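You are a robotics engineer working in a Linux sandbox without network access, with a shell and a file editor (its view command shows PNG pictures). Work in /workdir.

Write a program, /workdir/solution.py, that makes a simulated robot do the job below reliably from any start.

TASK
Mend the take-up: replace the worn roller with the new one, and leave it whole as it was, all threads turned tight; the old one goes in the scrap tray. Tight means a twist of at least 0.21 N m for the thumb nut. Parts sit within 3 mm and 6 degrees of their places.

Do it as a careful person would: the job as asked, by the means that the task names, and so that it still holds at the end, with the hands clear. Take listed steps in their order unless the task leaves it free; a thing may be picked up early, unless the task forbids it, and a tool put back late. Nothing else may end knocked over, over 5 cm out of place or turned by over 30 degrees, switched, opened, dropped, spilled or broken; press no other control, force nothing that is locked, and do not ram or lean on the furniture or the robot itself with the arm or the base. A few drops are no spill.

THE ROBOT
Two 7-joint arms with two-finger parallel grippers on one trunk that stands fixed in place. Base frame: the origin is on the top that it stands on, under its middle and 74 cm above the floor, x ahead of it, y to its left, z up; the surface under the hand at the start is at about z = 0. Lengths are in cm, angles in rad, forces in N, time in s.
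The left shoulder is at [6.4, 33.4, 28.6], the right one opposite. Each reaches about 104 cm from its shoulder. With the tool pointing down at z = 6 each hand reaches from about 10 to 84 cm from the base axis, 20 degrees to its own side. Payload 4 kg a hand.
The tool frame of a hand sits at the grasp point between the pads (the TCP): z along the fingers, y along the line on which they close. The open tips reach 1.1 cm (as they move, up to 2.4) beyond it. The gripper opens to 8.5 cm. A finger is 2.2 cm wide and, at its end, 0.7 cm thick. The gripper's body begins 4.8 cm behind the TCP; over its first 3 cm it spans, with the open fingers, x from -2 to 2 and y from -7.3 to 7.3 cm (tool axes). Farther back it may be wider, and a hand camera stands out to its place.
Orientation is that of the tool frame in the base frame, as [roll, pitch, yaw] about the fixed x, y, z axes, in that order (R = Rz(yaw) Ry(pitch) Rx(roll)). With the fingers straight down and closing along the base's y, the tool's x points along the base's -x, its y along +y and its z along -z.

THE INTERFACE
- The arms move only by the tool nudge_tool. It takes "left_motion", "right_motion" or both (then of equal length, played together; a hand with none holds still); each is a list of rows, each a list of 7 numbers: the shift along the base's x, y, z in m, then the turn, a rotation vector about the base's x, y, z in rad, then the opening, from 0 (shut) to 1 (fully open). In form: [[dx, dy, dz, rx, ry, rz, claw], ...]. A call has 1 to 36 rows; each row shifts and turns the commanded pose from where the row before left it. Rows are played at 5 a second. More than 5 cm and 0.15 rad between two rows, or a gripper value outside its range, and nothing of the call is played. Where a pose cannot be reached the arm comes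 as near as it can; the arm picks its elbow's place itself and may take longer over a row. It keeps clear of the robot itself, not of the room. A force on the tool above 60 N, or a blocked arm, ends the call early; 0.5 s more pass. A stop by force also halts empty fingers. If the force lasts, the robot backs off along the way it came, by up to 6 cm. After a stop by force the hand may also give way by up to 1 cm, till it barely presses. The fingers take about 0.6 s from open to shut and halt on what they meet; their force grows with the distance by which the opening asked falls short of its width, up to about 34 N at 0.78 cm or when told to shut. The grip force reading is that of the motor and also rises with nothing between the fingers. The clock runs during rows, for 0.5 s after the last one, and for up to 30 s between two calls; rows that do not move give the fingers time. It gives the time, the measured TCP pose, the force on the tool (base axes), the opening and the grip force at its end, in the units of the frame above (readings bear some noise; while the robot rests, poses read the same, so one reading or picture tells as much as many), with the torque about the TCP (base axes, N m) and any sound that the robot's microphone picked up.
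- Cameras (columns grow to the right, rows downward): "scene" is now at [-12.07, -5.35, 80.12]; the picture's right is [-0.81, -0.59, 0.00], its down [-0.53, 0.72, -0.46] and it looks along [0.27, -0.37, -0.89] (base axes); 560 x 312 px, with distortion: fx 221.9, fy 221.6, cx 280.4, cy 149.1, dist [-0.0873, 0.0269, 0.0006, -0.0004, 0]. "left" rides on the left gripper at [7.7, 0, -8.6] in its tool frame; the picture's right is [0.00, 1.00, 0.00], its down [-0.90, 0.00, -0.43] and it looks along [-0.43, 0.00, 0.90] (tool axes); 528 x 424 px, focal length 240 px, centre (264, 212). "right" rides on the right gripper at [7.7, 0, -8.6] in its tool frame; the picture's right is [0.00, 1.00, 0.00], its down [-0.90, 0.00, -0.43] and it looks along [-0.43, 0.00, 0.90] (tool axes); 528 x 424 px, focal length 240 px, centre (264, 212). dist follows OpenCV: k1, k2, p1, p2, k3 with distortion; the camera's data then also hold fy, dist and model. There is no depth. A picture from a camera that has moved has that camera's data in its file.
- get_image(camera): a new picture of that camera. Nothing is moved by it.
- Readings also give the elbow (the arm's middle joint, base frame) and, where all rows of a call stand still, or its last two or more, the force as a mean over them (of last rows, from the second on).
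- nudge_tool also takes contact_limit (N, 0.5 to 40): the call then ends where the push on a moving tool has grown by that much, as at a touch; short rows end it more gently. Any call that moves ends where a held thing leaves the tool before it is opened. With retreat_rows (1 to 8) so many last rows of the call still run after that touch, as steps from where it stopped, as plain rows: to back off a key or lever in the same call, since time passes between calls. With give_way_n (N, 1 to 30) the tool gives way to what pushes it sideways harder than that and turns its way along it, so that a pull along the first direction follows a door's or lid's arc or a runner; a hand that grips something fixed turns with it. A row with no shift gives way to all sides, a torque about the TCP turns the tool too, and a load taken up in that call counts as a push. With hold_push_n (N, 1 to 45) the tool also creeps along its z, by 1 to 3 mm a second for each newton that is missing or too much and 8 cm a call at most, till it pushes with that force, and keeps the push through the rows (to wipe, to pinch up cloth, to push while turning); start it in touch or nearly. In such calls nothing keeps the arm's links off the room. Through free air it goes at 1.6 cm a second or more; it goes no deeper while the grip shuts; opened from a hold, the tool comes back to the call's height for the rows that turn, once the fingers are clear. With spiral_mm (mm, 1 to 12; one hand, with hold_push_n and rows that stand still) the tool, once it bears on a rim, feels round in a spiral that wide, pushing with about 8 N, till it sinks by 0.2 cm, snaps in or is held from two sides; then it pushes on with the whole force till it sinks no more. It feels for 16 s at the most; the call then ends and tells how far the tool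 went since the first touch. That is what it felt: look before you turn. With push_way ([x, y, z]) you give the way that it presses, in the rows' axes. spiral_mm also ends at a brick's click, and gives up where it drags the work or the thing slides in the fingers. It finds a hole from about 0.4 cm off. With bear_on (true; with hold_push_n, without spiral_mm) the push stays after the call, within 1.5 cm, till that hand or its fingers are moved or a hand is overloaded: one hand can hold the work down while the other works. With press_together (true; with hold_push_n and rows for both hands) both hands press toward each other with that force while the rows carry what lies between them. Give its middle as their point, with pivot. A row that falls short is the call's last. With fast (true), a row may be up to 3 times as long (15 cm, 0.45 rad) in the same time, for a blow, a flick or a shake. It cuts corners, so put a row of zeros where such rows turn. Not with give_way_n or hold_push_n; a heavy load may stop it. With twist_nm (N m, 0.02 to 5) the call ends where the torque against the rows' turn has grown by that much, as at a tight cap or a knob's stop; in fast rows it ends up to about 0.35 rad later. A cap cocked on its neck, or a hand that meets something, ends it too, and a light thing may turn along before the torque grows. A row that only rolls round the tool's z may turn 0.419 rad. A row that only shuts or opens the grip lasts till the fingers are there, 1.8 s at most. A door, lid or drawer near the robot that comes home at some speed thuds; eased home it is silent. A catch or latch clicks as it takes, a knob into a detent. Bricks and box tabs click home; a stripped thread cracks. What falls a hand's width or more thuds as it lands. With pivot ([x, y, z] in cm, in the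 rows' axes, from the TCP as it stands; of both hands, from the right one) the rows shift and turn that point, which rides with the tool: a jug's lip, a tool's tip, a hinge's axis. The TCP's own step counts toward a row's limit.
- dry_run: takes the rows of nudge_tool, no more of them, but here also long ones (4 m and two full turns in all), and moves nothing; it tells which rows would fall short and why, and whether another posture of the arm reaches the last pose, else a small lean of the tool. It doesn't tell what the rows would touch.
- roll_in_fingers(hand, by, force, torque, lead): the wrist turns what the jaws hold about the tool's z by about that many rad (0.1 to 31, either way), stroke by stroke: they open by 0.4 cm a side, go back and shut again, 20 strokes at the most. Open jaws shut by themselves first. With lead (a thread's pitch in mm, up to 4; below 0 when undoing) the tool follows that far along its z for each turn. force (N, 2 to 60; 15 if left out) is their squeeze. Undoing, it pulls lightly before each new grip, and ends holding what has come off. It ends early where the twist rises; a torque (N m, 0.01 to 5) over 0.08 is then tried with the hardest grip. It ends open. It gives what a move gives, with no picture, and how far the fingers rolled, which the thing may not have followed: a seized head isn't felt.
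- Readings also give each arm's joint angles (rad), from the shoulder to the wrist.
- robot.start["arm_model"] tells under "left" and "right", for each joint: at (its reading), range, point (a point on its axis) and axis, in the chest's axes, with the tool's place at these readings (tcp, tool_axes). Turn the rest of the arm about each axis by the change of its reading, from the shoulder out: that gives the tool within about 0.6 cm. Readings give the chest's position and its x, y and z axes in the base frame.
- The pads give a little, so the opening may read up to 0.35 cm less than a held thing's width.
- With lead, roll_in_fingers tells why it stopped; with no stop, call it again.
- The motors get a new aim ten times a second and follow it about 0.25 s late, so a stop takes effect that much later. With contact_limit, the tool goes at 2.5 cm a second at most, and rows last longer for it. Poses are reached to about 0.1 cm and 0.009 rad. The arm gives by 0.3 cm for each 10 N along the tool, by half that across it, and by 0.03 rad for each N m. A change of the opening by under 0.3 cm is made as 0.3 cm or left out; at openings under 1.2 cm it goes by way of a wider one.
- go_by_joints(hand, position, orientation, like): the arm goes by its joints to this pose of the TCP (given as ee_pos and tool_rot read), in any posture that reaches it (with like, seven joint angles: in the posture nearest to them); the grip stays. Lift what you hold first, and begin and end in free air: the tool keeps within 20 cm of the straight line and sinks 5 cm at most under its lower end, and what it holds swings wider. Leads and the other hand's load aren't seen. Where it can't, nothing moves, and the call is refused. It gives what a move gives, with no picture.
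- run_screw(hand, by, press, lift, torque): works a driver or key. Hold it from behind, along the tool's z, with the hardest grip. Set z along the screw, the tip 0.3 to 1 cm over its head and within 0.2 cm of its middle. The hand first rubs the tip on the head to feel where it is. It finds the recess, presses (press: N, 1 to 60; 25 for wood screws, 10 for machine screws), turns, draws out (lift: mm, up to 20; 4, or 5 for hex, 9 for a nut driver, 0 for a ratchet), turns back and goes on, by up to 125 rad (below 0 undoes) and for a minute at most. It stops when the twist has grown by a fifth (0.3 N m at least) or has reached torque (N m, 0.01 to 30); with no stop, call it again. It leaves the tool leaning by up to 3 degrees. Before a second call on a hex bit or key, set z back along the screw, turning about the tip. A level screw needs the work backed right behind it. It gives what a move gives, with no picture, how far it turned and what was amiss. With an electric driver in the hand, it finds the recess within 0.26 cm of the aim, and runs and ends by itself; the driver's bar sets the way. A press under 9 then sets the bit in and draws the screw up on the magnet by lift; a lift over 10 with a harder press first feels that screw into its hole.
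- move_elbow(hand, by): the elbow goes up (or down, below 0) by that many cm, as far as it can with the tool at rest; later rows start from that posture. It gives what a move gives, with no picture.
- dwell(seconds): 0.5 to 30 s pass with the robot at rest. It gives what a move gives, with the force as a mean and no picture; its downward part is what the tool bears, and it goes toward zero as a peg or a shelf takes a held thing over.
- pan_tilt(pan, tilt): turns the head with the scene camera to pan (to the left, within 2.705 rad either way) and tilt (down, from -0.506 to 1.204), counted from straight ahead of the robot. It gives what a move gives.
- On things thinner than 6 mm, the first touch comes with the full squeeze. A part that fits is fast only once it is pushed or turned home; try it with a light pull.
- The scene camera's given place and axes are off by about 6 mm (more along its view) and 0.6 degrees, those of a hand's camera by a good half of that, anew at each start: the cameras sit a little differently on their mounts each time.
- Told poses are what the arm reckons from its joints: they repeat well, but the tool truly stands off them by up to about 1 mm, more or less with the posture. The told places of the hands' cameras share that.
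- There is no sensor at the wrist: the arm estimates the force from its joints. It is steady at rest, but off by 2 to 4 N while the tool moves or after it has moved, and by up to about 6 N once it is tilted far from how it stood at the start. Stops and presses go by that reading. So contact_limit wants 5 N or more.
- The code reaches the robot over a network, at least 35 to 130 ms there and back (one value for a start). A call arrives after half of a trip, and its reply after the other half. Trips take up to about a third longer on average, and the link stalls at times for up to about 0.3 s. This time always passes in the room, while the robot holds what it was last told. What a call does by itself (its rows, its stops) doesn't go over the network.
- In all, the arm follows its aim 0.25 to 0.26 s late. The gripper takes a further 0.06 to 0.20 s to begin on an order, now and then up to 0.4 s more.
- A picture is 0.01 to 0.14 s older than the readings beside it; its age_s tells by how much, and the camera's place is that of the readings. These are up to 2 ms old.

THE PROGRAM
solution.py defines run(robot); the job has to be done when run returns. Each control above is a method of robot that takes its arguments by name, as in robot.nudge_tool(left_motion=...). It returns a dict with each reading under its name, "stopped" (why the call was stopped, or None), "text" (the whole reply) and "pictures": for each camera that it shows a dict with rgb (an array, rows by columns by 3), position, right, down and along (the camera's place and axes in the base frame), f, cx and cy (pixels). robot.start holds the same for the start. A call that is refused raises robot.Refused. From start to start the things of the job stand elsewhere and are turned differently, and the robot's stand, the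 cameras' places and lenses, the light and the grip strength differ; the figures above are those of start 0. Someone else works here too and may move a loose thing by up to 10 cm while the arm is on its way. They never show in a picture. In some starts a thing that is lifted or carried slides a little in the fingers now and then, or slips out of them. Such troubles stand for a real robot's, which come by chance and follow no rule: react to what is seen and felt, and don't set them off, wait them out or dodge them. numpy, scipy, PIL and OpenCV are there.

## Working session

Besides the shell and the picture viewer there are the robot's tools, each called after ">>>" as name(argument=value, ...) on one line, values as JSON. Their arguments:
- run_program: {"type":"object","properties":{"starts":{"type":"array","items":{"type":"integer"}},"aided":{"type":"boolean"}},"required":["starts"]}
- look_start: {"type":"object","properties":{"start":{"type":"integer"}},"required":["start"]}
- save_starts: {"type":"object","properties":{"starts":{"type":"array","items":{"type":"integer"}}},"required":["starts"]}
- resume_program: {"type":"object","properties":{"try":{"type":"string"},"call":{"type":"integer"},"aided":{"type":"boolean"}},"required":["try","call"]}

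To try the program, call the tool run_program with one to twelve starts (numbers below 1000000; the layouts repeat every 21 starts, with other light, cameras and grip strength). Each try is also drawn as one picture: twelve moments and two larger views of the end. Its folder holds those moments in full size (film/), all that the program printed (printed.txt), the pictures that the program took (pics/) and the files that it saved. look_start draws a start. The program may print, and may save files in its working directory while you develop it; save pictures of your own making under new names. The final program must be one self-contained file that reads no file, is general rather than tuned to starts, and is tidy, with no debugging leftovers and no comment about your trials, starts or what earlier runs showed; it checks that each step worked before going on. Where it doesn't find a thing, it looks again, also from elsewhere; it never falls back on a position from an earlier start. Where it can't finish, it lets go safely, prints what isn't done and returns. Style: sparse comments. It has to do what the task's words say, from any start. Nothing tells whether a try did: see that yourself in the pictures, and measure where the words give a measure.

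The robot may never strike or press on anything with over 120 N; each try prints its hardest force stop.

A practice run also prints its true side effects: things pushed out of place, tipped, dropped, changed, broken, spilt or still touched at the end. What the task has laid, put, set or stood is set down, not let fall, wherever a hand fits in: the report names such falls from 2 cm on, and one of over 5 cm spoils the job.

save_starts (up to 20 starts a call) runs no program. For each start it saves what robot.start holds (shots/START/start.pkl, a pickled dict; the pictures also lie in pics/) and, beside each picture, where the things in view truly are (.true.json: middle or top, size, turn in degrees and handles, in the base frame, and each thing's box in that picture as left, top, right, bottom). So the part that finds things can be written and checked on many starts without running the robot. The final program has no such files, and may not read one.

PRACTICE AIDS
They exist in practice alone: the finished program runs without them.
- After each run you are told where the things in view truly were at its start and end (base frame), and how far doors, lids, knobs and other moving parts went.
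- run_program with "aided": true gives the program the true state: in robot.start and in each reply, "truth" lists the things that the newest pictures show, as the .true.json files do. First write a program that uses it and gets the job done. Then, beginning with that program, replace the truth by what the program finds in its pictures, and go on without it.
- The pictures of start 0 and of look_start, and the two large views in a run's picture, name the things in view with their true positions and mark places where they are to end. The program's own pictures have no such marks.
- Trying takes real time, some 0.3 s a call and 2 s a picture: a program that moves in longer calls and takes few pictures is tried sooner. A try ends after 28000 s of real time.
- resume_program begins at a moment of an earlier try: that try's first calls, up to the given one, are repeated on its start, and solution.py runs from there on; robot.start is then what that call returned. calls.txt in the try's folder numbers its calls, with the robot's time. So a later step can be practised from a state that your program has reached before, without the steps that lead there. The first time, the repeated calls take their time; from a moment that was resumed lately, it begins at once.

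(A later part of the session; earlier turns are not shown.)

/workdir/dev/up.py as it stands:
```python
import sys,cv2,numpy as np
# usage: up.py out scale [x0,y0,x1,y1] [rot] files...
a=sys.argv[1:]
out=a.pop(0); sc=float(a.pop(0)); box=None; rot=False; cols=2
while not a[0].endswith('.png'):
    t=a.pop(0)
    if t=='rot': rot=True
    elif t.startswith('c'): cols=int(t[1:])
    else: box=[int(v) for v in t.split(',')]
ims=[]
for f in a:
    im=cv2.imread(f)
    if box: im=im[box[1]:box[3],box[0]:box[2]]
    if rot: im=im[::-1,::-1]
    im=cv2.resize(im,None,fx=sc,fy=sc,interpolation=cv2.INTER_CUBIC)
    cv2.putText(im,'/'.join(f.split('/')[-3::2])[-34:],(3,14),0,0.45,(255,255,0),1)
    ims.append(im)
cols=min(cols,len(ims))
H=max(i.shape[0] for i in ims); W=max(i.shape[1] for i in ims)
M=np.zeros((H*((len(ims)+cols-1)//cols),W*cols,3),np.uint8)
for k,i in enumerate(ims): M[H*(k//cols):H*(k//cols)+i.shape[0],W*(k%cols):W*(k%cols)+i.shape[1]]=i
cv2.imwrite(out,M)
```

```bash
cd /workdir && cat src/e_cell.py
```

```text
# ---------------------------------------------------------------- knowing where things are

# How far a pose may be from where it is expected: shifts, then turns.
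ON_BENCH = np.array([0.6, 0.6, 0.1, 0.004, 0.004, 0.06])
IN_FRAME = np.array([0.15, 0.15, 0.3, 0.03, 0.03, 0.03])
IN_TRAY = np.array([0.6, 0.6, 0.3, 0.02, 0.02, 0.06])
IN_HAND = np.array([0.35, 0.1, 0.3, 0.03, 0.08, 0.02])
CAMERA_MOUNT = np.array([0.35, 0.35, 0.5, 0.008, 0.008, 0.008])
LIKELY, FAIR, GOOD, SURE = 0.5, 0.62, 0.72, 0.8
AHEAD = np.array([22.0, 0.0, 0.0])
GROUND = np.insert(np.dstack(np.meshgrid(*[np.arange(-80.0, 81)] * 2)), 2, 0, axis=2)


def best(*finds):
    return max(finds, key=lambda find: find[0])


class Cell:
    """The robot, the things round it, and the looking that keeps track of them."""

    def __init__(self, robot):
        self.robot, self.reading = robot, robot.start
        self.arms = [Arm(self, "left"), Arm(self, "right")]
        self.fixtures = [(shape, np.eye(4)) for shape in [mast_shape()] + [arm.column for arm in self.arms]]
        self.wall = []
        self.frame, self.tray = Thing("take-up", frame_shape()), Thing("scrap tray", tray_shape())
        self.leaflet = Thing("leaflet", leaflet_shape(), period=2 * np.pi)
        self.worn, self.new = roller("worn roller", "brown", 3.7), roller("new roller", "blue", 3.7)
        self.steel, self.bar = roller("steel roller", "shiny", 7.9), bridge_bar()
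        self.nuts = [thumb_nut("first thumb nut", -1), thumb_nut("second thumb nut", 1)]
        self.parts = [self.new, self.worn, self.steel, self.bar, *self.nuts]
        self.things = [self.leaflet, self.frame, self.tray, *self.parts]
        for part in self.parts[1:]:
            part.T, part.holder = part.seat, self.frame
        self.bench_votes = np.zeros(GROUND.shape[:2], np.float32)
        self.rng = np.random.default_rng(0)

    def call(self, control, **arguments):
        self.reading = getattr(self.robot, control)(**arguments)
        return self.reading

    def other(self, arm):
        return self.arms[arm is self.arms[0]]

    def placed(self, *skip):
        """Shape and pose of each thing whose place is known."""
        return [(t.shape, t.where) for t in self.things if t.known and t not in skip]

    def obstacles(self, arm, *skip, at_rest=False):
        return self.fixtures + self.wall + [(self.other(arm).body(at_rest), np.eye(4))] + self.placed(arm.load, *skip)

    def whole(self):
        """The take-up with the parts that are in it, as one thing."""
        members = [(part.shape, part.T) for part in self.parts if part.holder is self.frame]
        return Thing(self.frame.name, joined([(self.frame.shape, np.eye(4))] + members))

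    def screens(self, thing):
        inside = [part for part in self.parts if part.holder is thing]
        return self.placed(thing, *inside)

    # ---- pictures

    def develop(self, picture, arm):
        hands = [(gripper_shape(round(a.width, 1)), a.tool) if a is arm else (a.body(), np.eye(4)) for a in self.arms]
        return Shot(picture, self.fixtures + hands, arm.camera_fix if arm else np.eye(4))

    def shoot(self, arm=None):
        self.call("dwell", seconds=0.5)
        camera = arm.side if arm else "scene"
        return self.develop(self.robot.get_image(camera=camera)["pictures"][camera], arm)

    def glance(self, point):
        """A picture from the head, turned toward a point."""
        x, y, z = np.r_[point[:2], 0] - self.robot.start["pictures"]["scene"]["position"]
        self.call("pan_tilt", pan=float(np.clip(np.arctan2(y, x), -2.7, 2.7)),
                  tilt=float(min(np.arctan2(-z, np.hypot(x, y)), 1.2)))
        return self.shoot()

    def views(self, arm, point, distance):
        """Clear tool poses, one for each heading, that show a point well above the fingers."""
        yaws = np.arange(0, 2 * np.pi, np.pi / 8)
        options = [(yaw, pitch, ahead) for pitch in (0, -0.25, 0.25, -0.5) for ahead in (0.15, -0.1, 0.4) for yaw in yaws]
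        T = np.array([tool_pose(point, yaw, pitch) @ pose((ahead * distance - 4, 0, -distance))
                      for yaw, pitch, ahead in options])
        obstacles = self.obstacles(arm, at_rest=True)
        good = (arm.posture(T)[2] > 1) & (arm.clearance(T, obstacles, FULL_OPENING) > 2.5)
        best = {}
        for (yaw, *_), tool in zip(itertools.compress(options, good), T[good]):
            eye = carry(tool, np.array([7.7, 0, -8.6]))
            if all(shape.depth(carry(inv(at), eye), carry(inv(at), point[None])).min() > 0.8 for shape, at in obstacles):
                best.setdefault(yaw, tool)
        return list(best.values())

    def take_turn(self, arm):
        """Make room for an arm by sending the other one to its rest."""
        other = self.other(arm)
        if gap(other.tool, other.rest) > 3 and not other.go(other.rest):
            raise Setback(f"the {other.side} arm cannot get out of the way")

    def look_at(self, point, distance):
        """A picture of a point from whichever hand can get a view of it."""
        for arm in sorted(self.arms, key=lambda a: gap(a.tool, pose(point)) + 30 * (gap(a.tool, a.rest) < 3)):
            views = self.views(arm, point, distance)
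            views.sort(key=lambda T: abs(np.linalg.norm(rotvec(inv(arm.tool) @ T)) - 0.9) + self.rng.uniform(0, 1))
            if views:
                self.take_turn(arm)
                arm.set_opening(FULL_OPENING)
                if any(arm.go(view) for view in views[:4]):
                    return self.shoot(arm)
        return None

    def map_bench(self, shots):
        for shot in shots:
            uv, depth = shot.project(GROUND)
            seen = shot.shows(uv, depth, cv2.erode(shot.depths(self.placed()), np.ones((3, 3))))
            self.bench_votes += np.minimum(sample(shot.signs["bench"], uv), 0.6) * seen

    def bench_margins(self):
        """How far each place is from the end of what was seen as bench or lies between things on it."""
        feet = np.vstack([carry(T, shape.corners) for shape, T in self.fixtures + self.placed()])
        sides = ConvexHull(feet[feet[:, 2] < 1, :2]).equations
        between_things = (GROUND[..., :2] @ sides[:, :2].T + sides[:, 2]).max(-1) < 1
        bench = np.uint8(between_things | (cv2.medianBlur(self.bench_votes, 5) > 0.2))
        pieces = cv2.connectedComponents(cv2.morphologyEx(bench, cv2.MORPH_OPEN, np.ones((7, 7))))[1]
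        return cv2.distanceTransform(np.uint8(pieces == np.median(pieces[between_things])), cv2.DIST_L2, 5)

    # ---- finding things

    def fit(self, shape, guess, shot, screens, spread, axes=np.eye(4), spin=0.0, tries=5):
        """The likeness and pose of the best fit from a guess and from poses round it."""
        found, middle = (0.0, guess), pose(guess[:3, 3], rotvec(axes))
        for i in range(tries):
            off = self.rng.normal(0, spread) * (i > 0)
            start = middle @ pose(off[:3], off[3:]) @ inv(middle) @ guess @ flat(0, 0, 0, spin * i)
            T = refine(shape, start, [shot], screens, spread, axes=axes)[0]
            found = best(found, (shot.likeness(shape, T, screens), T))
            if found[0] > SURE and (i >= 2 or not spin):
                break
        return found

    def possible(self, thing, T):
        """True if a thing at this pose rests on something and is not inside anything."""
        gaps, core = (heights(carry(T, size * thing.shape.sparse[:, :3]), self.screens(thing)) for size in (1, 0.4))
        return gaps.min() < 0.9 and (gaps < -0.5).mean() < 0.06 and (core < 0).mean() < 0.3

    def fit_loose(self, thing, guess, shot, askew, tries=5):
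        """The likeness and pose of a thing that nothing holds, lying flat or askew."""
        model = self.whole() if thing is self.frame else thing
        likeness, T = self.fit(model.shape, guess if askew else thing.resting(guess), shot, self.screens(thing),
                               np.r_[0.5, 0.5, 0.5, 0.3 * thing.looseness] if askew else ON_BENCH,
                               guess if askew else np.eye(4),
                               np.pi / 12 * (thing in self.nuts), tries)
        T = thing.upright(T) if askew else thing.resting(T)
        return (likeness - 0.07 * askew) * (thing not in self.parts or self.possible(thing, T)), T

    def match(self, thing, shot):
        """The likeness and pose of a thing near where it is thought to be."""
        if thing.holder is None:
            found = self.fit_loose(thing, thing.T, shot, False)
            if thing in self.parts and (thing.askew or found[0] < SURE):
                return best(found, self.fit_loose(thing, thing.T, shot, True))
            return found
        if thing.holder is self.frame:
            return self.at_home(thing, shot)
        return self.fit(thing.shape, thing.where, shot, self.placed(thing),
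                        IN_TRAY if thing.holder is self.tray else IN_HAND, thing.holder.where,
                        np.pi / 12 * (thing in self.nuts))

    def at_home(self, part, shot):
        """The likeness of a part in its place in the take-up."""
        home = part.where if part.holder is self.frame else self.frame.T @ part.slot
        likeness, T = self.fit(part.shape, home, shot, self.placed(part), IN_FRAME, self.frame.T,
                               np.pi / 12 * (part in self.nuts))
        return likeness * (gap(T, home) < 0.6 and T[2, 2] > np.cos(0.1)), T

    def track(self, thing, shot):
        """Bring a thing's pose up to date; False if the picture does not show it near there."""
        likeness, T = self.match(thing, shot)
        if likeness > LIKELY and thing.holder is not self.frame:
            thing.put(T, thing.holder)
        return likeness > LIKELY

    def still_there(self, thing, shot):
        before = thing.where
        return self.track(thing, shot) and gap(before, thing.where) < 1.5

    def adopt(self, thing, T):
        if thing.known and thing.period == np.pi and T[:3, 0] @ thing.where[:3, 0] < 0:
            T = T @ flat(0, 0, 0, np.pi)
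        thing.put(T)
        if thing in self.parts and self.tray.known:
            if (np.abs(carry(inv(self.tray.T) @ T, thing.bulk)) < self.tray.shape.high + (0, 0, 2.5)).all():
                thing.put(T, self.tray)

    def spot(self, thing, shots, around, radius):
        """Search pictures for a thing that stands on the bench."""
        model, finds = self.whole() if thing is self.frame else thing, [(0, None)]
        for shot in shots:
            for score, guess in shot.candidates(model, self.screens(thing), around, radius):
                likeness, T = self.fit_loose(thing, guess, shot, False, 3)
                finds.append((likeness * (likeness > LIKELY) * (0.5 + 0.5 * score), T))
                if likeness > SURE:
                    break
        score, T = best(*finds)
        if score > 0:
            self.adopt(thing, T)
        return score > 0

    def sweep(self, thing, shots, hands=True):
        """New pictures, with their aims, of wherever a thing could be hidden from these and from each other."""
        focus = next((t.where[:3, 3] for t in (thing, self.frame) if t.known), AHEAD)
        unseen = GROUND[::4, ::4].reshape(-1, 3) + 2 * UP
        unseen = unseen[np.linalg.norm(unseen - AHEAD, axis=1) < 62]
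        unseen = unseen[distances(unseen, self.fixtures + self.wall + self.screens(thing)) > 1]
        for attempt in range(30):
            for shot in shots:
                uv, depth = shot.project(unseen)
                nearest = cv2.erode(shot.depths(self.screens(thing)), np.ones((5, 5)))
                unseen = unseen[~(shot.shows(uv, depth, nearest) & (thing.size * shot.f > 18 * depth))]
            if attempt == 2:
                yield from ((self.glance(point), point) for point in np.insert(ring(35, 4), 2, 0, axis=1))
            if not len(unseen):
                return
            near = np.linalg.norm(unseen[:, None] - unseen, axis=2) < 10
            point = unseen[(np.log(near.sum(1)) - np.linalg.norm(unseen - focus, axis=1) / 6).argmax()]
            unseen = unseen[np.linalg.norm(unseen - point, axis=1) > 5]
            shot = self.look_at(point, 18 + thing.size) if hands else self.glance(point)
            shots = [shot] if shot else []
            yield from ((shot, point) for shot in shots)

    def find(self, thing, shots, hands=True):
        """Search these pictures for a thing that stands on the bench, then look round for it."""
        area = (thing.where[:3, 3], 30) if thing.known else (AHEAD, 62)
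        if not self.spot(thing, shots, *area):
            if not any(self.spot(thing, [shot], *area) for shot, _ in self.sweep(thing, shots, hands)):
                raise Trouble(f"the {thing.name} is nowhere to be seen")

    def traces(self, part, shot, around, radius):
        """Likenesses and poses at which a picture may show a lost part, the best first."""
        screens = self.screens(part)
        finds = [best((0.6 * score, guess), self.fit_loose(part, guess, shot, False, 3))
                 for score, guess in shot.candidates(part, screens, around, radius)]
        if gap(shot.camera, pose(around)) < 55:
            finds += [best(*[self.fit_loose(part, part.upright(guess), shot, askew, 1) for askew in (False, True)])
                      for guess in shot.askew_candidates(part, screens, around, radius, self.rng)]
        return sorted(finds, key=lambda find: -find[0])

    def confirm(self, part, likeness, T):
        """Take closer looks at a trace of a part; True if two pictures show it lying the same way."""
        for _ in range(4):
            shot, before, last = self.look_at(T[:3, 3], 10 + part.size), likeness, T
            likeness, T = best((0, None), *self.traces(part, shot, T[:3, 3], 6) if shot else [])
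            if likeness < LIKELY:
                break
            if min(likeness, before) > FAIR and likeness + before > 2 * GOOD:
                if gap(T, last) < 2 and ((T @ part.rolls)[:, :3, 2] @ last[:3, 2]).max() > 0.85:
                    self.adopt(part, T)
                    return True
        return False

    def hunt(self, part, first):
        """Find a part that has slipped or been moved, wherever and however it lies."""
        tried = []
        for shot, point in itertools.chain([(first, part.where[:3, 3])], self.sweep(part, [first])):
            if self.at_home(part, shot)[0] > (LIKELY if part.holder is self.frame else GOOD):
                part.put(part.where if part.holder is self.frame else self.frame.T @ part.slot, self.frame)
                return
            for likeness, T in self.traces(part, shot, point, max(30, 0.6 * gap(shot.camera, pose(point)))):
                if likeness > 0.33 and all(gap(T, other) > 4 for other in tried):
                    tried.append(T)
                    if self.confirm(part, likeness, T):
                        return
                    if len(tried) % 3 == 0:
                        break
        raise Trouble(f"the {part.name} is nowhere to be seen")

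    def look_again(self, thing):
        shot = self.look_at(thing.where[:3, 3] + UP, 8 + thing.size)
        if shot:
            self.map_bench([shot])
            self.find(thing, [shot])

    def calibrate(self, arm):
        """Learn how a hand's camera sits on its mount from views round the take-up; True if they agree."""
        model, shots, yaws = self.whole(), [], []
        self.take_turn(arm)
        for _ in range(4):
            views = self.views(arm, carry(self.frame.T, 7 * UP), 15)
            views = [T for T in views if all(abs(wrap(heading(T) - yaw)) > 1.1 for yaw in yaws)]
            views.sort(key=lambda T: 9 * (1 + T[2, 2]) + 0.2 * abs(wrap(heading(T) - heading(arm.tool))))
            if not any(arm.go(view) for view in views[:4]):
                break
            shot = self.shoot(arm)
            if not self.spot(self.frame, [shot], self.frame.T[:3, 3], 4):
                self.find(self.frame, [shot])
                return False
            shots.append(shot)
            yaws.append(heading(arm.tool))
        if len(shots) < 2:
            return False
        level = flat(*self.frame.T[:2, 3], 0, heading(self.frame.T))
        T, fix = refine(model.shape, level, shots, self.screens(self.frame), (1, 1, 0.03, 0.001, 0.001, 0.1),
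                        (12, 9, 6, 4, 3, 2, 2), camera_spread=CAMERA_MOUNT)
        self.frame.T, arm.camera_fix = T, arm.camera_fix @ fix
        for shot in shots:
            shot.camera = shot.camera @ fix
        for thing in (self.leaflet, self.new):
            self.track(thing, max(shots, key=lambda s: len(s.edges(thing.shape, thing.T, self.screens(thing))[0])))
        self.map_bench(shots)
        return min(shot.likeness(model.shape, T, self.screens(self.frame)) for shot in shots) > LIKELY

    def survey(self):
        pictures = self.robot.start["pictures"]
        shots = [self.develop(pictures["scene"], None)] + [self.develop(pictures[a.side], a) for a in self.arms]
        self.find(self.leaflet, shots, hands=False)
        self.wall = self.wall_behind(self.leaflet)
        self.find(self.frame, shots, hands=False)
        for arm in self.arms:
            arm.rest = self.resting_pose(arm)
        self.find(self.tray, shots)
        self.find(self.new, shots)
        if abs(wrap(heading(self.new.T) - heading(self.frame.T))) > np.pi / 2:
            self.new.T = self.new.T @ flat(0, 0, 0, np.pi)
        self.map_bench(shots)

    def wall_behind(self, leaflet):
        """Nothing is known to be free behind the leaflet, but for the room the hands start in."""
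        balls = hand_balls(FULL_OPENING)
        hands = max((carry(inv(leaflet.T) @ a.tool, balls[:, :3])[:, 1] + balls[:, 3]).max() for a in self.arms)
        back, top = leaflet.shape.high[1:]
        return [(Shape([box((-150, 150), (back - 2, 60), (0, top - 2), drawn=False),
                        box((-150, 150), (max(back, hands + 1), 60), (0, 150), drawn=False)]), leaflet.T)]

    def resting_pose(self, arm):
        """A pose high up near the arm's start, well clear of the take-up and of the other arm."""
        start = arm.tool
        steps = np.arange(-24, 25, 4)
        T = np.array([tool_pose((x, y, 38), yaw) for x in start[0, 3] + steps for y in start[1, 3] + steps
                      for yaw in np.arange(0, 2 * np.pi, np.pi / 6)])
        room = np.minimum(arm.posture(T)[2], arm.clearance(T, self.obstacles(arm), FULL_OPENING))
        apart = np.linalg.norm(T[:, :2, 3] - self.frame.T[:2, 3], axis=1)
        outward = (T[:, :2, 0] * unit(T[:, :2, 3] - arm.shoulder[:2])).sum(1)
        return T[(5 * np.minimum(room, 4) + 0.2 * np.minimum(apart, 60) - 0.1 * np.linalg.norm(T[:, :3, 3] - start[:3, 3], axis=1) + outward).argmax()]
```

```bash
cd /workdir && cat src/f_job.py
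```

```text
# ---------------------------------------------------------------- the job

class Goal:
    """Poses where a part may go: in a base thing's frame, or on the bare bench."""

    def __init__(self, poses, base=None, costs=0.0):
        self.poses, self.base = np.array(poses).reshape(-1, 4, 4), base
        self.costs = np.zeros(len(self.poses)) + costs

    @property
    def where(self):
        return self.poses if self.base is None else self.base.T @ self.poses


class Job(Cell):
    worker = None

    # ---- choosing arms, grasps and places

    def stand_off(self, part, base):
        """How far the open hand backs away from a part to look at it."""
        return 8.0 if base is not self.frame else max(8.0, 16.5 - part.seat[2, 3])

    def leaning(self, arm, part, tools, base):
        """The cost of the hand's lean at each of these tool poses; inf where it is too much."""
        tilt = np.arccos(np.clip(-tools[:, 2, 2], -1, 1))
        cost = 6 * tilt + 6 * np.abs(tools[:, 2, 1]) + 30 * np.maximum(tilt - 0.45, 0) * (base is self.frame)
        good = (tilt < 1) & (np.abs(tools[:, 2, 1]) < 0.45)
        over_bench = arm.clearance(tools[good], [], part.width) + 0.4 * (part is arm.load)
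        good[good] = over_bench > (0.55 if base is self.tray else 0.15)
        return np.where(good, cost, np.inf)

    def effort(self, arm, part, tools, base, shut=False):
        """How awkward it is to hold a part at each of these tool poses; inf where it cannot be done."""
        back = pose(-UP * self.stand_off(part, base))
        cost = self.leaning(arm, part, tools, base)
        good = cost < np.inf
        slack = np.minimum(arm.posture(tools[good])[2], arm.posture(tools[good] @ back)[2])
        cost[good] += 0.4 * np.maximum(3 - slack, 0)
        good[good] = slack > 0
        lifted = [p for p in self.parts if base is self.frame and p.holder is base and p.T[2, 3] > part.seat[2, 3] + 2]
        obstacles = self.obstacles(arm, part, *lifted, at_rest=True)
        room = np.minimum(*[arm.clearance(T[good], obstacles, 0 if shut else part.width + 2.2, table=False)
                            for T in (tools, tools @ back)])
        cost[good] += 1.5 * np.maximum(2.5 - room, 0)
        good[good] = room + 0.4 * (part is arm.load) > (0.3 if base else 0.8)
        for T in arm.refused:
            cost += 4 * (np.linalg.norm((tools - T)[:, :3] * (1, 1, 1, 0.15), axis=(1, 2)) < 0.6)
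        return np.where(good, cost, np.inf)

    def room(self, part):
        """A measure of how far points are from all other things."""
        return functools.partial(distances, members=self.fixtures + self.wall + self.placed(part), within=7)

    def free_places(self, part, topples=0):
        """Bare places on the bench: those that are near, roomy and far from its edge cost least."""
        margins, room = self.bench_margins(), self.room(part)
        places = GROUND[::2, ::2][margins[::2, ::2] > 4]
        places = places[(room(places + UP) > 3) & (np.linalg.norm(places - self.frame.T[:3, 3], axis=1) < 42)]
        turns = [flat(0, 0, 0, yaw) @ rest for rest in part.attitudes if round(1 - rest[2, 2]) == topples
                 for yaw in np.arange(0, 2 * np.pi, np.pi / 6)]
        T = np.tile(turns, (len(places), 1, 1))
        T[:, :3, 3] += np.repeat(places, len(turns), 0)
        T = self.rng.permutation(T)[:9000]
        outline = carry(T, part.outline)
        free, edge = room(outline).min(1), sample(margins, (outline - GROUND[0, 0])[..., :2]).min(1)
        way = np.linalg.norm(T[:, :2, 3] - part.where[:2, 3], axis=1)
        cost = 0.12 * way + 0.4 * np.maximum(4.5 - free, 0) ** 2 + 0.12 * np.maximum(11 - edge, 0) ** 2
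        good = (free > 1.6) & (edge > 3)
        return Goal(T[good], costs=cost[good] + self.crowding(part, T[good]))

    def crowding(self, part, poses):
        """The cost of lying on or near the places booked for other parts."""
        cost = np.zeros(len(poses))
        for other in self.parts:
            if other.booked is not None and other is not part:
                free = other.shape.distance(carry(inv(other.booked), carry(poses, part.outline)), 0).min(1)
                cost += np.maximum(4.5 - free, 0) ** 2
        return cost

    def best_grasps(self, arm, part, start, end, count):
        """Grasps that suit one of the start's poses and one of the end's attitudes, and their costs."""
        some = np.argsort(start.costs + self.rng.uniform(0, 6, len(start.costs)))[:30]
        cost = np.min([start.costs[i] + self.effort(arm, part, start.where[i] @ part.grasps, start.base)
                       for i in some], 0) + 2 * part.grasp_costs
        attitudes = end.where[np.unique(end.where[:, 2].round(2) + 0.0, axis=0, return_index=True)[1]]
        both = cost + np.min([self.leaning(arm, part, T @ part.grasps, end.base) for T in attitudes], 0)
        return [(part.grasps[i], cost[i]) for i in np.argsort(both)[:count] if both[i] < np.inf]

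    def moves(self, part, start, end, count=20):
        """For each of the end's poses the easiest way between it and the start: cost, arm and grasp."""
        cost, ways = np.full(len(end.poses), np.inf), np.empty(len(end.poses), object)
        for arm in [self.worker] if self.frame in (start.base, end.base) else self.arms:
            for grasp, first in self.best_grasps(arm, part, start, end, count) if len(start.poses) and len(cost) else []:
                total = first + end.costs + 3 * (arm is not self.worker)
                useful = total < np.minimum(cost, cost.min() + 15)
                total[useful] += self.effort(arm, part, end.where[useful] @ grasp, end.base)
                for i in np.flatnonzero(useful & (total < cost)):
                    cost[i], ways[i] = total[i], (arm, grasp)
        return cost, ways

    def plan(self, part, goal):
        """Arm, grasp and goal of the next move: straight there, or to a place for changing the grasp."""
        here = Goal(part.T, part.holder)
        cost, ways = self.moves(part, here, goal, 60 if goal.base else 20)
        if (goal.base or part.topples) and cost.min(initial=np.inf) > 14:
            stops = self.free_places(part, part.topples)
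            stops.costs, first_ways = self.moves(part, here, stops)
            total = self.moves(part, goal, stops)[0]
            if total.min(initial=np.inf) < cost.min(initial=np.inf) - 4:
                cost, ways, goal = total, first_ways, stops
        if cost.min(initial=np.inf) == np.inf:
            return None, None, None
        return *ways[cost.argmin()], Goal(goal.poses[cost.argmin()], goal.base)

    def plan_drag(self, part):
        """Arm, tool pose and shift for pulling a part into the open, and over if it stands on edge."""
        bulk, room, margins = carry(part.where, part.bulk), self.room(part), self.bench_margins()
        pulls = np.insert(ring(6, 16), 2, 0, axis=1)
        free = np.array([room(bulk + share * pulls[:, None]).min(1) for share in (0, 0.3, 0.6, 1)])
        edge = sample(margins, (bulk + pulls[:, None] - GROUND[0, 0])[..., :2]).min(1)
        costs = (0.12 * np.maximum(11 - edge, 0) ** 2 - free.sum(0) - 0.7 * np.abs(pulls @ part.where[:3, 2])
                 + 50 * np.maximum(np.minimum(free[0], 0.5) - free.min(0), 0))
        spots = carry(part.where, corners(part.shape.high[0] * np.array([0, -0.6, 0.6]), (0,), (0.2,)))
        spots[:, 2] = [bulk[np.linalg.norm((bulk - spot)[:, :2], axis=1) < 3, 2].max() for spot in spots]
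        tools = np.array([tool_pose(spot, yaw, pitch) @ pose(-tip_reach(0) * UP) for spot in spots
                          for yaw in np.arange(0, 2 * np.pi, np.pi / 8) for pitch in (0, -0.3, 0.3, -0.6, 0.6)])
        off_middle = np.repeat([0, 4, 4], len(tools) // 3)
        options = [(-np.inf, None)]
        for arm in self.arms:
            first = off_middle + self.effort(arm, part, tools, None, shut=True)
            for pull, cost in zip(pulls, costs):
                total = first + cost + self.effort(arm, part, pose(pull) @ tools, None, shut=True)
                options.append((-total.min(), (arm, tools[total.argmin()], pull)))
        way = best(*options)[1]
        if way is None or part.holder is self.frame:
            raise Trouble(f"no arm can take the {part.name} where it has to go")
        return way

    def book_places(self):
        """Share out the bench beforehand, so that no part takes the only place that suits another."""
        options, trials = {}, []
        for part in self.parts[1:]:
            places = self.free_places(part)
            cost = places.costs = self.moves(part, Goal(part.T, part.holder), places)[0]
            if part is self.worn:
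                cost = np.minimum(self.moves(part, self.in_tray(part), places)[0], cost + 30)
            if (cost < np.inf).any():
                options[part] = places.poses[cost < np.inf], cost[cost < np.inf]
        for _ in range(60):
            total = 0.0
            for part in self.rng.permutation(list(options)):
                poses, cost = options[part]
                cost = cost + self.crowding(part, poses)
                i = (cost + self.rng.uniform(0, 3, len(cost))).argmin()
                part.booked, total = poses[i], total + cost[i]
            trials.append((total, {part: part.booked for part in options}))
            for part in options:
                part.booked = None
        for part, place in min(trials, key=lambda trial: trial[0])[1].items():
            part.booked = place

    # ---- picking up and setting down

    def back_off(self, arm, by):
        arm.slide(arm.tool @ pose(-by * UP), 1.5)

    def withdraw(self, arm):
        """If the fingers are at a part, open them and back away from it."""
        part = min((p for p in self.parts if p.known), key=lambda p: gap(arm.tool, p.where), default=None)
        if part and gap(arm.tool, part.where) < 7.5:
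            arm.set_opening(max(part.width + 2.2, arm.width))
            self.back_off(arm, self.stand_off(part, part.holder))

    def approach(self, arm, part, grasp, then=()):
        """Bring the open fingers round a part, checking on the way that the part is there."""
        self.take_turn(arm)
        arm.set_opening(part.width + 2.2)
        back = pose(-UP * self.stand_off(part, part.holder))
        if not arm.go(part.where @ grasp @ back, [part.where @ G for G in (grasp, *then)]):
            raise Setback(f"the {arm.side} arm cannot get at the {part.name}")
        start, planned = arm.tool, part.where
        for distance in (3.5, 0):
            shot = self.shoot(arm)
            if not all(self.still_there(thing, shot) for thing in (part.holder, part) if thing):
                arm.slide(start, 1.5)
                raise Setback(f"the {part.name} is not where it was")
            where = pose(part.where[:3, 3] - planned[:3, 3]) @ planned if part in self.nuts else part.where
            tool = where @ grasp
            arm.settle(tool @ pose(-gap(arm.tool, tool) * UP), 0.1)
            tool = tool @ pose(-distance * UP)
            arm.slide(tool, 0.45, contact_limit=7)
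            if gap(arm.tool, tool) > 0.4:
                arm.slide(start, 1.5)
                raise Setback(f"the fingers met something on their way to the {part.name}")

    def grip(self, arm, part, then=()):
        arm.play(arm.closing(0) + list(then))
        if abs(arm.width - part.width) > 0.45:
            raise Setback(f"the fingers missed the {part.name}")

    def clear_height(self, part, base):
        """The height of a part's middle at which it is free of what it rests in."""
        return (STUD_TOP + 1.5 if base is self.frame else 5.0 if base else 2.5) - part.shape.low[2]

    def lift(self, arm, part):
        """Lift the gripped part clear; False, with the part left in its place, if it holds fast."""
        base, start, where = part.holder, arm.tool, part.where
        part.put(where, arm)
        part.T[1, 3], arm.load = 0, part
        limit = 6 if part in self.nuts else 14
        rise = max(self.clear_height(part, base) - where[2, 3], 2)
        while rise < 15 and distances(carry(raised(where, rise), part.bulk), self.placed(part)).min() < 0.8:
            rise += 1
        top = raised(start, rise)
        if arm.slide(raised(start, 0.9), 0.15, contact_limit=limit) and arm.slide(top, 0.5, contact_limit=limit + 4):
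            return True
        arm.slide(start, 0.3, contact_limit=10)
        arm.let_go().put(where, base)
        return False

    def aim(self, arm, part, goal):
        """Look at the held part and at what it goes into; returns the tool pose that puts it there."""
        shot = self.shoot(arm)
        if not self.track(part, shot):
            likeness, T = self.fit(part.shape, part.where, shot, self.placed(part), 3 * IN_HAND, arm.tool, tries=20)
            if likeness > LIKELY:
                part.put(T, arm)
        if goal.base and not (self.track(goal.base, shot) or self.spot(goal.base, [shot], goal.base.T[:3, 3], 14)):
            raise Setback(f"the {goal.base.name} is not where it was")
        tool = goal.where[0] @ inv(part.T)
        if part in self.nuts:
            spin = heading(arm.tool) - heading(tool)
            tool = pose(goal.where[0][:3, 3], spin * UP) @ pose(-goal.where[0][:3, 3]) @ tool
        return tool

    def set_down(self, arm, part, goal):
        """Carry the held part to its goal, lower it there until it rests and let go."""
        seated, height = goal.base is self.frame, goal.where[0][2, 3]
        tool = goal.where[0] @ inv(part.T)
        for _ in range(3):
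            if not arm.go(raised(tool, max(self.clear_height(part, goal.base) - height, 2)), [tool]):
                raise Setback(f"the {arm.side} arm cannot bring the {part.name} to its place")
            tool, before = self.aim(arm, part, goal), tool
            if gap(tool, before) < 1.5:
                break
        if goal.base and self.effort(arm, part, tool[None], goal.base)[0] == np.inf:
            raise Setback(f"the {part.name} sits badly in the fingers")
        over = part.entry + 0.5 - height if seated else 0.8
        for attempt in range(8 if seated else 1):
            arm.slide(raised(tool, over), 1.0, contact_limit=10)
            if seated:
                tool = self.aim(arm, part, goal)
                tool[:2, 3] += 0.05 * np.sqrt(attempt) * np.array([np.cos(2.4 * attempt), np.sin(2.4 * attempt)])
                arm.settle(raised(tool, over))
            if self.lower(arm, tool, 0.3 if seated else 0.8):
                return self.release(arm, part, goal)
        arm.slide(raised(arm.tool, 3), 1.0)
        raise Setback(f"the {part.name} did not go down into its place")

    def lower(self, arm, tool, leeway):
        """Lower until the part bears; True if it got as far as it should."""
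        for limit in (6, 9):
            left = arm.tool[2, 3] - tool[2, 3]
            rows = np.r_[[-0.4] * int(max(left - 0.4, 0) / 0.4), [-0.12] * 10]
            if limit == 6 and left > 2:
                rows = np.r_[[-0.2] * 8, rows[4:]]
            arm.play([[0, 0, z / 100, 0, 0, 0, arm.claw] for z in rows], contact_limit=limit)
            if arm.tool[2, 3] - tool[2, 3] < leeway:
                return True
        return False

    def release(self, arm, part, goal):
        """Open, back away and check that the part stays."""
        arm.let_go().put(goal.where[0] if goal.base is self.frame else part.where, goal.base)
        arm.set_opening(part.width + 1.6)
        self.back_off(arm, self.stand_off(part, goal.base))
        shot = self.shoot(arm)
        if not all(self.still_there(thing, shot) for thing in (goal.base, part) if thing):
            raise Setback(f"the {part.name} did not stay where it was put")

    def drag(self, part):
        """Shift a part that no grasp suits under the tips of the shut fingers."""
        arm, tool, pull = self.plan_drag(part)
        self.take_turn(arm)
        arm.set_opening(FULL_OPENING / 2)
        back = pose(-8 * UP)
        if not arm.go(tool @ back, [tool, pose(pull) @ tool]):
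            raise Setback(f"the {arm.side} arm cannot get at the {part.name}")
        planned = part.where
        if not self.still_there(part, self.shoot(arm)):
            raise Setback(f"the {part.name} is not where it was")
        tool = pose(part.where[:3, 3] - planned[:3, 3]) @ tool
        arm.set_opening(0)
        arm.slide(tool @ pose(-2 * UP), 0.5, contact_limit=6)
        arm.slide(tool @ pose(UP), 0.15, contact_limit=6)
        arm.slide(pose(pull) @ arm.tool, 0.4, hold_push_n=7, push_way=[0, 0, -1])
        part.put(pose(pull) @ part.where)
        arm.slide(pose(pull) @ tool @ back, 1.5)
        arm.set_opening(FULL_OPENING / 2)
        self.hunt(part, self.shoot(arm))

    def put_aside(self, arm):
        part = arm.load
        for _ in range(4):
            places = self.free_places(part, part.topples)
            cost = places.costs + self.effort(arm, part, places.poses @ inv(part.T), None)
            if cost.min(initial=np.inf) == np.inf:
                break
            try:
                return self.set_down(arm, part, Goal(places.poses[cost.argmin()]))
            except Setback:
                if not arm.load:
                    raise
        raise Trouble(f"there is no place to put the {part.name}")

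    def recover(self, part):
        """After a setback: empty the hands, and make sure where the part and its holder are."""
        for arm in self.arms:
            if arm.load:
                return self.put_aside(arm)
            self.withdraw(arm)
        shot = self.shoot(min(self.arms, key=lambda a: gap(a.tool, part.where)))
        if part.holder and not self.track(part.holder, shot):
            self.find(part.holder, [shot])
        if not self.still_there(part, shot):
            self.hunt(part, shot)

    def lies_well(self, part):
        return self.room(part)(carry(part.T, part.bulk)).min() > 1

    def move(self, part, target):
        """Bring a part to the goal that `target` gives, by way of the bench if need be."""
        for _ in range(9):
            goal = target(part)
            if part.holder is goal.base and (goal.base or self.lies_well(part)):
                return
            arm, grasp, stop = self.plan(part, self.free_places(part, part.topples - 1) if part.topples else goal)
            if arm is None:
                self.drag(part)
                continue
            self.approach(arm, part, grasp)
            self.grip(arm, part)
            if not self.lift(arm, part):
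                raise Setback(f"the {part.name} is stuck")
            self.set_down(arm, part, stop)
        raise Trouble(f"the {part.name} could not be brought to its place")

    def in_tray(self, part):
        poses = [flat(x, 0, 0.4, yaw) @ part.rest for x in (0, -1.5, 1.5) for yaw in (0, np.pi)]
        return Goal(poses, self.tray, [abs(T[0, 3]) for T in poses])

    def in_frame(self, part):
        if part in self.nuts:
            return Goal([part.slot @ flat(0, 0, 0, a) for a in np.arange(12) * np.pi / 6], self.frame)
        return Goal([part.seat, part.seat @ flat(0, 0, 0, np.pi)], self.frame, (0, 8))

    # ---- turning the nuts

    def take_nut(self, nut, sense):
        """Put the open fingers round a nut on its stud; returns the stroke that they can turn it by.

        A stroke is a whole number of the nut's lobes and a half, so that it shows if the nut follows.
        """
        arm, step = self.worker, nut.period / 6
        grasps = np.array([inv(nut.where) @ tool_pose(nut.where[:3, 3] + 1.7 * UP, i * step) for i in range(48)])
        cost = self.effort(arm, nut, nut.where @ grasps, self.frame)
        for count in (21, 15, 9, 3):
            worst = np.max([np.roll(cost, -sense * i) for i in range(count + 1)], 0)
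            if worst.min() < (3 if count > 9 else np.inf):
                first, *then = grasps[(worst.argmin() + sense * np.arange(0, count + 1, 3)) % 48]
                self.approach(arm, nut, first, then)
                return sense * count * step
        raise Trouble(f"there is no room to turn the {nut.name}")

    def turn_nut(self, nut, stroke):
        """One stroke with the fingers shut, following the thread."""
        out = nut.T[2, 3] - nut.seat[2, 3]
        rise = float(np.clip(out + PITCH * stroke / (2 * np.pi), 0, THREAD) - out)
        self.grip(self.worker, nut, self.worker.turning(stroke, rise, claw=0))
        nut.T = raised(nut.T, rise)
        return out + rise

    def swing_back(self, nut, stroke):
        arm = self.worker
        opening = arm.closing(nut.width + 1.2)
        arm.play(opening + arm.turning(-stroke, claw=opening[0][6]))

    def take_off(self, nut):
        if nut.holder is not self.frame:
            return self.move(nut, self.free_places)
        stroke = self.take_nut(nut, 1)
        for _ in range(int(2 * np.pi * (THREAD / PITCH + 2) / stroke)):
            if self.turn_nut(nut, stroke) > THREAD - 0.001 and self.lift(self.worker, nut):
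                return self.put_aside(self.worker)
            self.swing_back(nut, stroke)
        raise Setback(f"the {nut.name} does not come off")

    def screw_on(self, nut):
        """Turn a nut down until it stands still under the hardest grip for two strokes on end."""
        self.move(nut, self.in_frame)
        arm, stroke, yaws = self.worker, self.take_nut(nut, -1), []
        for _ in range(int(2 * np.pi * (THREAD / PITCH + 3) / -stroke)):
            out = self.turn_nut(nut, stroke)
            self.swing_back(nut, stroke)
            if out < 0.001:
                likeness, T = self.match(nut, self.shoot(arm))
                yaws = yaws + [heading(T)] if likeness > LIKELY else []
                if len(yaws) > 2 and np.abs(wrap(np.diff(yaws[-3:]), nut.period)).max() < 0.15:
                    return self.back_off(arm, 8)
        raise Setback(f"the {nut.name} does not get tight")

    # ---- from start to end

    def persist(self, action, part):
        """Do a step, and after each setback take stock and go on with it."""
        for attempt in range(10):
            try:
                if attempt:
                    self.recover(part)
                action(part)
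                part.booked = None
                return
            except Setback as setback:
                print(f"Trying again: {setback}.")
        raise Trouble(f"too much went wrong with the {part.name}")

    def prepare(self):
        self.survey()
        self.worker = max(self.arms, key=lambda arm: np.linalg.norm((arm.shoulder - self.frame.T[:3, 3])[:2]))
        for _ in range(3):
            if self.calibrate(self.worker):
                self.look_again(self.tray)
                return self.book_places()
        raise Trouble("there is no clear view of the take-up")

    def steps(self):
        def to(target):
            return lambda part: self.move(part, target)

        yield "find the things", self.prepare
        for text, action, parts in [("take off the {}", self.take_off, self.nuts),
                                    ("take out the {}", to(self.free_places), [self.bar, self.steel]),
                                    ("put the {} in the scrap tray", to(self.in_tray), [self.worn]),
                                    ("put in the {}", to(self.in_frame), [self.new, self.steel, self.bar]),
                                    ("screw the {} on tight", self.screw_on, self.nuts[::-1])]:
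            for part in parts:
                yield text.format(part.name), functools.partial(self.persist, action, part)

    def stand_down(self, arm):
        """Empty a hand and take it clear."""
        with contextlib.suppress(Trouble):
            if arm.load:
                self.put_aside(arm)
        if arm.load:
            arm.slide(raised(arm.tool, -arm.tool[2, 3]), 0.5, contact_limit=6)
            arm.let_go()
        self.withdraw(arm)
        arm.go(arm.rest)


def run(robot):
    job = Job(robot)
    steps = list(job.steps())
    try:
        while steps:
            steps[0][1]()
            steps.pop(0)
        print("The take-up is mended.")
    except (Trouble, robot.Refused) as trouble:
        print(f"Stopped: {trouble}. Not done: {'; '.join(name for name, _ in steps)}.")
    for arm in job.arms:
        try:
            job.stand_down(arm)
        except (Trouble, robot.Refused) as trouble:
            print(f"The {arm.side} arm did not get back to its rest: {trouble}.")
```

```bash
cd /workdir && cat dev/ed.py dev/pic.py dev/lg.sh dev/debug.py dev/dropbuild.sh; ls dev; dev/lg.sh 031 3 290 420 | cut -c1-220
```

```text
def sub(p,a,b,n=1):
    p='/workdir/'+p; s=open(p).read(); assert s.count(a)>=1,(p,a); assert n is None or s.count(a)==n,(p,a,s.count(a)); open(p,'w').write(s.replace(a,b))
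def between(p,a,b,new):
    p='/workdir/'+p; s=open(p).read(); i=s.index(a); k=s.index(b,i); open(p,'w').write(s[:i]+new+s[k:])
A,B,C,D,E,F='src/a_geometry.py','src/b_models.py','src/c_vision.py','src/d_arm.py','src/e_cell.py','src/f_job.py'
G='dev/debug.py'
import sys,glob,os,subprocess
# pic.py run t...: montage of the pictures taken at these times
run=sys.argv[1]
f=sorted(glob.glob(f'/workdir/runs/{run}/pics/*.png'),key=lambda p:int(os.path.basename(p).split('_')[0]))
L=[l.split() for l in open(f'/workdir/runs/{run}/log.txt') if ' pic ' in l]; f=f[len(f)-len(L):]
sel=[min(zip(f,L),key=lambda x:abs(float(x[1][0])-float(t)))[0] if t[0].isdigit() else f'/workdir/runs/{run}/pics/000_{t}.png' for t in sys.argv[2:]]
subprocess.run(['python3','/workdir/dev/up.py','/tmp/m.png','1','c3']+sel)
#!/bin/bash
# lg.sh NNN START [t0 t1]: short view of a run's log
f=/workdir/runs/$1_start$2/log.txt
awk -v t=${3:-0} -v u=${4:-1e9} '$1>=t && $1<=u' $f | grep -v " pic " | sed 's/stopped in row \([0-9]*\) ([a-z]* hand): the force on the tool changed.*/touch \1/; s/ tilt 0.0\/0//; s/thumb nut/nut/; s/, / /g; s/ True//; s/; the commanded pose is now[a-z ]*//; s/ -\?0.0 -\?0.0 -\?0.0\]$/]/' | uniq -f 1 | cut -c1-190


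# ---- practice logging
import time as _time
_LOG = open("log.txt", "w")
_TL = open("truth.jsonl", "w")
_J = [None]
_TRUTH = [[]]
_print = print
def log(*a):
    _LOG.write("%6.1f " % _J[0].reading["time_s"] + " ".join(str(x) for x in a) + "\n"); _LOG.flush()
def print(*a):
    log("PRINT", *a)
    if not str(a[0]).startswith(" "): _print("%.0f" % _J[0].reading["time_s"], *a)
def _r(v, n=2): return np.round(v, n).tolist()
def _err(t):
    key = {"take-up": "take-up frame", "leaflet": "take-up leaflet"}.get(t.name, "thumb nut" if "nut" in t.name else t.name)
    W = t.where
    c = [o for o in _TRUTH[0] if o["name"] == key and "centre" in o]
    if not c: return "at %s" % _r(W[:3, 3])
    o = min(c, key=lambda o: np.linalg.norm(np.array(o["centre"])[:2] - W[:2, 3]))
    d = W[:3, 3] - o["centre"]
    if not isinstance(t, Part): d[2] = W[2, 3]
    return "at %s err %s yaw %.1f tilt %.1f/%s" % (_r(W[:3, 3], 1), _r(d), np.degrees(wrap(heading(W) - np.radians(o["yaw"]), t.period)), np.degrees(np.arccos(min(1, W[2, 2]))), o.get("tilt"))
def _wrap(cls, name, after=None, before=None):
    f = getattr(cls, name)
    def g(self, *a, **k):
        if before: before(self, *a, **k)
        r = f(self, *a, **k)
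        if after: after(self, r, *a, **k)
        return r
    setattr(cls, name, g)
_L = [0]
class _Spy:
    def __init__(s, r): s._r = r; s.start = _STATE['start'] if _STATE else r.start; s.Refused = r.Refused; _TRUTH[0] = r.start.get("truth", []); s.n = 0
    def __getattr__(s, k):
        f = getattr(s._r, k)
        def g(**a):
            r = f(**a); s.n += 1
            if k == "get_image": _TRUTH[0] = r.get("truth", []); log("pic", s.n, a["camera"]); _TL.write(__import__("json").dumps(dict(t=r.get("time_s"), truth=_TRUTH[0], widths=[x.width for x in _J[0].arms])) + "\n"); _TL.flush()
            elif k == "dry_run":
                if "every row is in reach" not in r["text"]: log("dry", r["text"][22:140].replace("\n", " "))
            else:
                extra = [l for l in r["text"].split("\n") if not l.startswith(("left", "right", "chest", "head", "time_s", "stopped", "stops so"))]
                if r["stopped"] or extra or "out of reach" in r["text"]: log("call", s.n, (r["stopped"] or "")[:95], extra)
            return r
        return g
_init = Job.__init__
def _new_init(self, robot):
    _J[0] = self; _init(self, _Spy(robot))
Job.__init__ = _new_init
_wrap(Cell, "fit_loose", lambda s, r, *a, **k: _L.__setitem__(0, max(_L[0], r[0])))
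_wrap(Cell, "match", lambda s, r, *a, **k: _L.__setitem__(0, r[0]))
_wrap(Cell, "spot", before=lambda s, *a: _L.__setitem__(0, 0))
_wrap(Cell, "track", lambda s, r, t, shot: log(" track", t.name, r, "L%.2f" % _L[0], _err(t), "rel %s" % _r(np.r_[t.T[:3, 3], rotvec(t.T) * (t.holder is s.frame)]) if t.holder else ""))
_wrap(Cell, "spot", lambda s, r, t, *a: log(" spot", t.name, r, "L%.2f" % _L[0], _err(t) if r else "", "ASKEW" if r and t.askew else "", t.holder.name if r and t.holder else ""))
_wrap(Cell, "traces", lambda s, r, t, shot, *a: log(" traces", ["%.2f %s %.1f" % (l, _r(T[:3, 3], 0), T[2, 2]) for l, T in r[:3]]))
_wrap(Cell, "hunt", lambda s, r, t, shot: log(" HUNT", t.name, _err(t), "ASKEW" if t.askew else "", t.holder.name if t.holder else ""))
_wrap(Cell, "calibrate", lambda s, r, arm: log("calibrated", _r(arm.camera_fix[:3, 3]), _r(np.degrees(rotvec(arm.camera_fix))), _err(s.frame)))
_wrap(Job, "plan_drag", lambda s, r, p: log("DRAG call", s.robot.n, p.name, r[0].side, "tilt", _r(np.degrees(np.arccos(min(1, -r[1][2, 2]))), 0), _r(r[1][:3, 3], 1), _r(r[2], 1)))
_wrap(Job, "plan", lambda s, r, p, g: r[0] and log("PLAN call", s.robot.n, p.name, r[0].side, "tilt", _r(np.degrees(np.arccos(min(1, -(p.where @ r[1])[2, 2]))), 0), "to", _r(r[2].where[0][:3, 3], 1), r[2].base and r[2].base.name, p.topples or ""))
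_wrap(Cell, "match", lambda s, r, t, shot: log(" yaw", "L%.2f" % r[0], round(np.degrees(wrap(heading(r[1]) - heading(s.frame.T), np.pi / 4))), "z", _r(r[1][2, 3]), [(o["yaw"], o["centre"][2]) for o in _TRUTH[0] if o["name"] == "thumb nut" and np.linalg.norm(o["centre"] - r[1][:3, 3]) < 3]) if __import__("sys")._getframe(2).f_code.co_name == "screw_on" else None)
_wrap(Job, "lower", lambda s, r, arm, tool, p: log(" lower", r, _r(arm.tool[:3, 3] - tool[:3, 3]), _r(arm.read("contact_force"), 1)))
_wrap(Job, "lift", lambda s, r, arm, p: log(" lift", r, arm.width, arm.read("gripper_force")))
_wrap(Job, "take_nut", lambda s, r, *a: log("NUT call", s.robot.n, "stroke", _r(np.degrees(r), 0)))
_wrap(Arm, "go", lambda s, r, goal, then=(): log(" go", s.side, r, _r(goal[:3, 3], 0), "off %.2f" % gap(s.tool, goal), "elbow", _r(s.read("elbow"), 0)) if not r or gap(s.tool, goal) > 0.3 else None)
import pickle as _pickle
def _dump(j, name, step=None):
    idx = lambda o: None if o is None else (j.things + j.arms).index(o)
    d = dict(n=j.robot.n, step=step, reading={k: v for k, v in j.reading.items() if k not in ("pictures", "truth")},
             start={k: ({c: {"position": p["position"]} for c, p in v.items()} if k == "pictures" else v) for k, v in j.robot.start.items() if k != "truth"},
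             things=[{k: (idx(v) if k == "holder" else v) for k, v in vars(t).items() if k in ("T", "holder", "booked")} for t in j.things],
             arms=[dict(claw=a.claw, load=idx(a.load), camera_fix=a.camera_fix, rest=a.rest) for a in j.arms], worker=idx(j.worker), votes=np.float16(j.bench_votes))
    _pickle.dump(d, open(name, "wb"))
def _restore(j, d):
    obj = lambda i: None if i is None else (j.things + j.arms)[i]
    for t, v in zip(j.things, d["things"]): vars(t).update({k: x for k, x in v.items() if k != "grasp_costs"}); t.holder = obj(v["holder"])
    if j.leaflet.T is not None: j.wall = j.wall_behind(j.leaflet)
    for a, v in zip(j.arms, d["arms"]): vars(a).update(v); a.load = obj(v["load"])
    j.worker, j.bench_votes, j.reading = obj(d["worker"]), np.float32(d["votes"]), d["reading"]
_STATE = None
_steps = Job.steps
def _new_steps(self):
    if _STATE: _restore(self, _STATE); self.robot.n = _STATE["n"]
    for k, (name, f) in enumerate(_steps(self)):
        def g(k=k, name=name, f=f):
            log("STEP", k, name, "call", self.robot.n); _dump(self, "state%d.pkl" % k, k); f()
        if not _STATE or k >= _STATE["step"]: yield name, g
Job.steps = _new_steps
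_tinit = Trouble.__init__
def _new_tinit(self, *a):
    _tinit(self, *a); _dump(_J[0], "trouble%d.pkl" % _J[0].robot.n); log("TROUBLE call", _J[0].robot.n, *a)
Trouble.__init__ = _new_tinit
#!/bin/bash
# dropbuild.sh seed p max skipwords
echo "_SEED=None; _P=$2; _MAX=$3; _SKIP='$4'.split()" > /tmp/dp.py
/workdir/dev/build.sh dev/debug.py /tmp/dp.py dev/drop.py
ba.py
build.sh
debug.py
drop.py
dropbuild.sh
e1.py
e2.py
e3.py
e4.py
e5.py
e6.py
e7.py
e8.py
ed.py
lg.sh
lib0.py
meas.py
moved.py
offline.py
par.sh
pic.py
resume.sh
shapes_par.py
t_plan.py
t_spot.py
t_start.py
t_tumble.py
top.py
up.py
vis0.py
x1.py
x10.py
x2.py
x3.py
x4.py
x5.py
x6.py
x7.py
x8.py
x9.py
 305.4  lift 3.11 37.8
 305.4 call 113  ['heard: thud']
 312.2 DROP second nut go 26 at [-1.6 -17.3 23.6]
 312.2 TROUBLE call 113 the second nut was dropped for practice
 312.2 PRINT Trying again: the second nut was dropped for practice.
 316.3  track second nut False L0.22 at [-1.6 -17.3 23.6] err [-1.84 0.95 21.96] yaw -13.1 tilt 0.3/90 
 316.3  traces ['0.86 [-0.0 -18.0 3.0] 0.1' '0.83 [-0.0 -18.0 3.0] 0.1' '0.83 [-0.0 -18.0 2.0] 0.1']
 328.4  traces ['0.64 [29.0 -23.0 3.0] -1.0' '0.63 [29.0 -23.0 2.0] -1.0' '0.63 [29.0 -23.0 3.0] -1.0']
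 337.4  traces ['0.52 [29.0 -23.0 3.0] -0.9' '0.32 [29.0 -22.0 1.0] 1.0' '0.00 [29.0 -22.0 1.0] 1.0']
 346.5  traces ['0.61 [29.0 -23.0 2.0] -1.0' '0.61 [29.0 -23.0 2.0] -1.0' '0.61 [29.0 -23.0 2.0] -1.0']
 355.5  traces ['0.62 [29.0 -23.0 2.0] -1.0' '0.62 [29.0 -23.0 2.0] -1.0' '0.54 [29.0 -23.0 2.0] -0.9']
 365.1  traces ['0.66 [3.0 -4.0 3.0] -0.4' '0.58 [3.0 -3.0 2.0] -0.4' '0.55 [4.0 -3.0 1.0] 0.4']
 374.8  traces ['0.60 [3.0 -3.0 1.0] 1.0' '0.57 [3.0 -4.0 2.0] 0.2' '0.56 [4.0 -4.0 2.0] 0.2']
 383.9  traces ['0.81 [-31.0 -18.0 1.0] -0.0' '0.79 [-32.0 -18.0 1.0] 0.0' '0.70 [-27.0 12.0 2.0] 0.6']
 394.7  traces ['0.68 [-21.0 18.0 1.0] 0.8' '0.68 [-20.0 19.0 1.0] 0.7' '0.66 [-21.0 17.0 1.0] 0.7']
 399.7  go left False [-21.0 26.0 13.0] off 13.36 elbow [-1.0 23.0 69.0]
 405.3  traces ['0.66 [-21.0 20.0 1.0] 0.7' '0.61 [-24.0 16.0 1.0] 0.7' '0.60 [-23.0 17.0 1.0] 0.7']
 410.2  go left False [-21.0 28.0 12.0] off 12.85 elbow [-0.0 25.0 69.0]
```

```bash
cd /workdir && python3 dev/pic.py 031_start3 316.3 328.4 383.9
```

```text
(no output)
```

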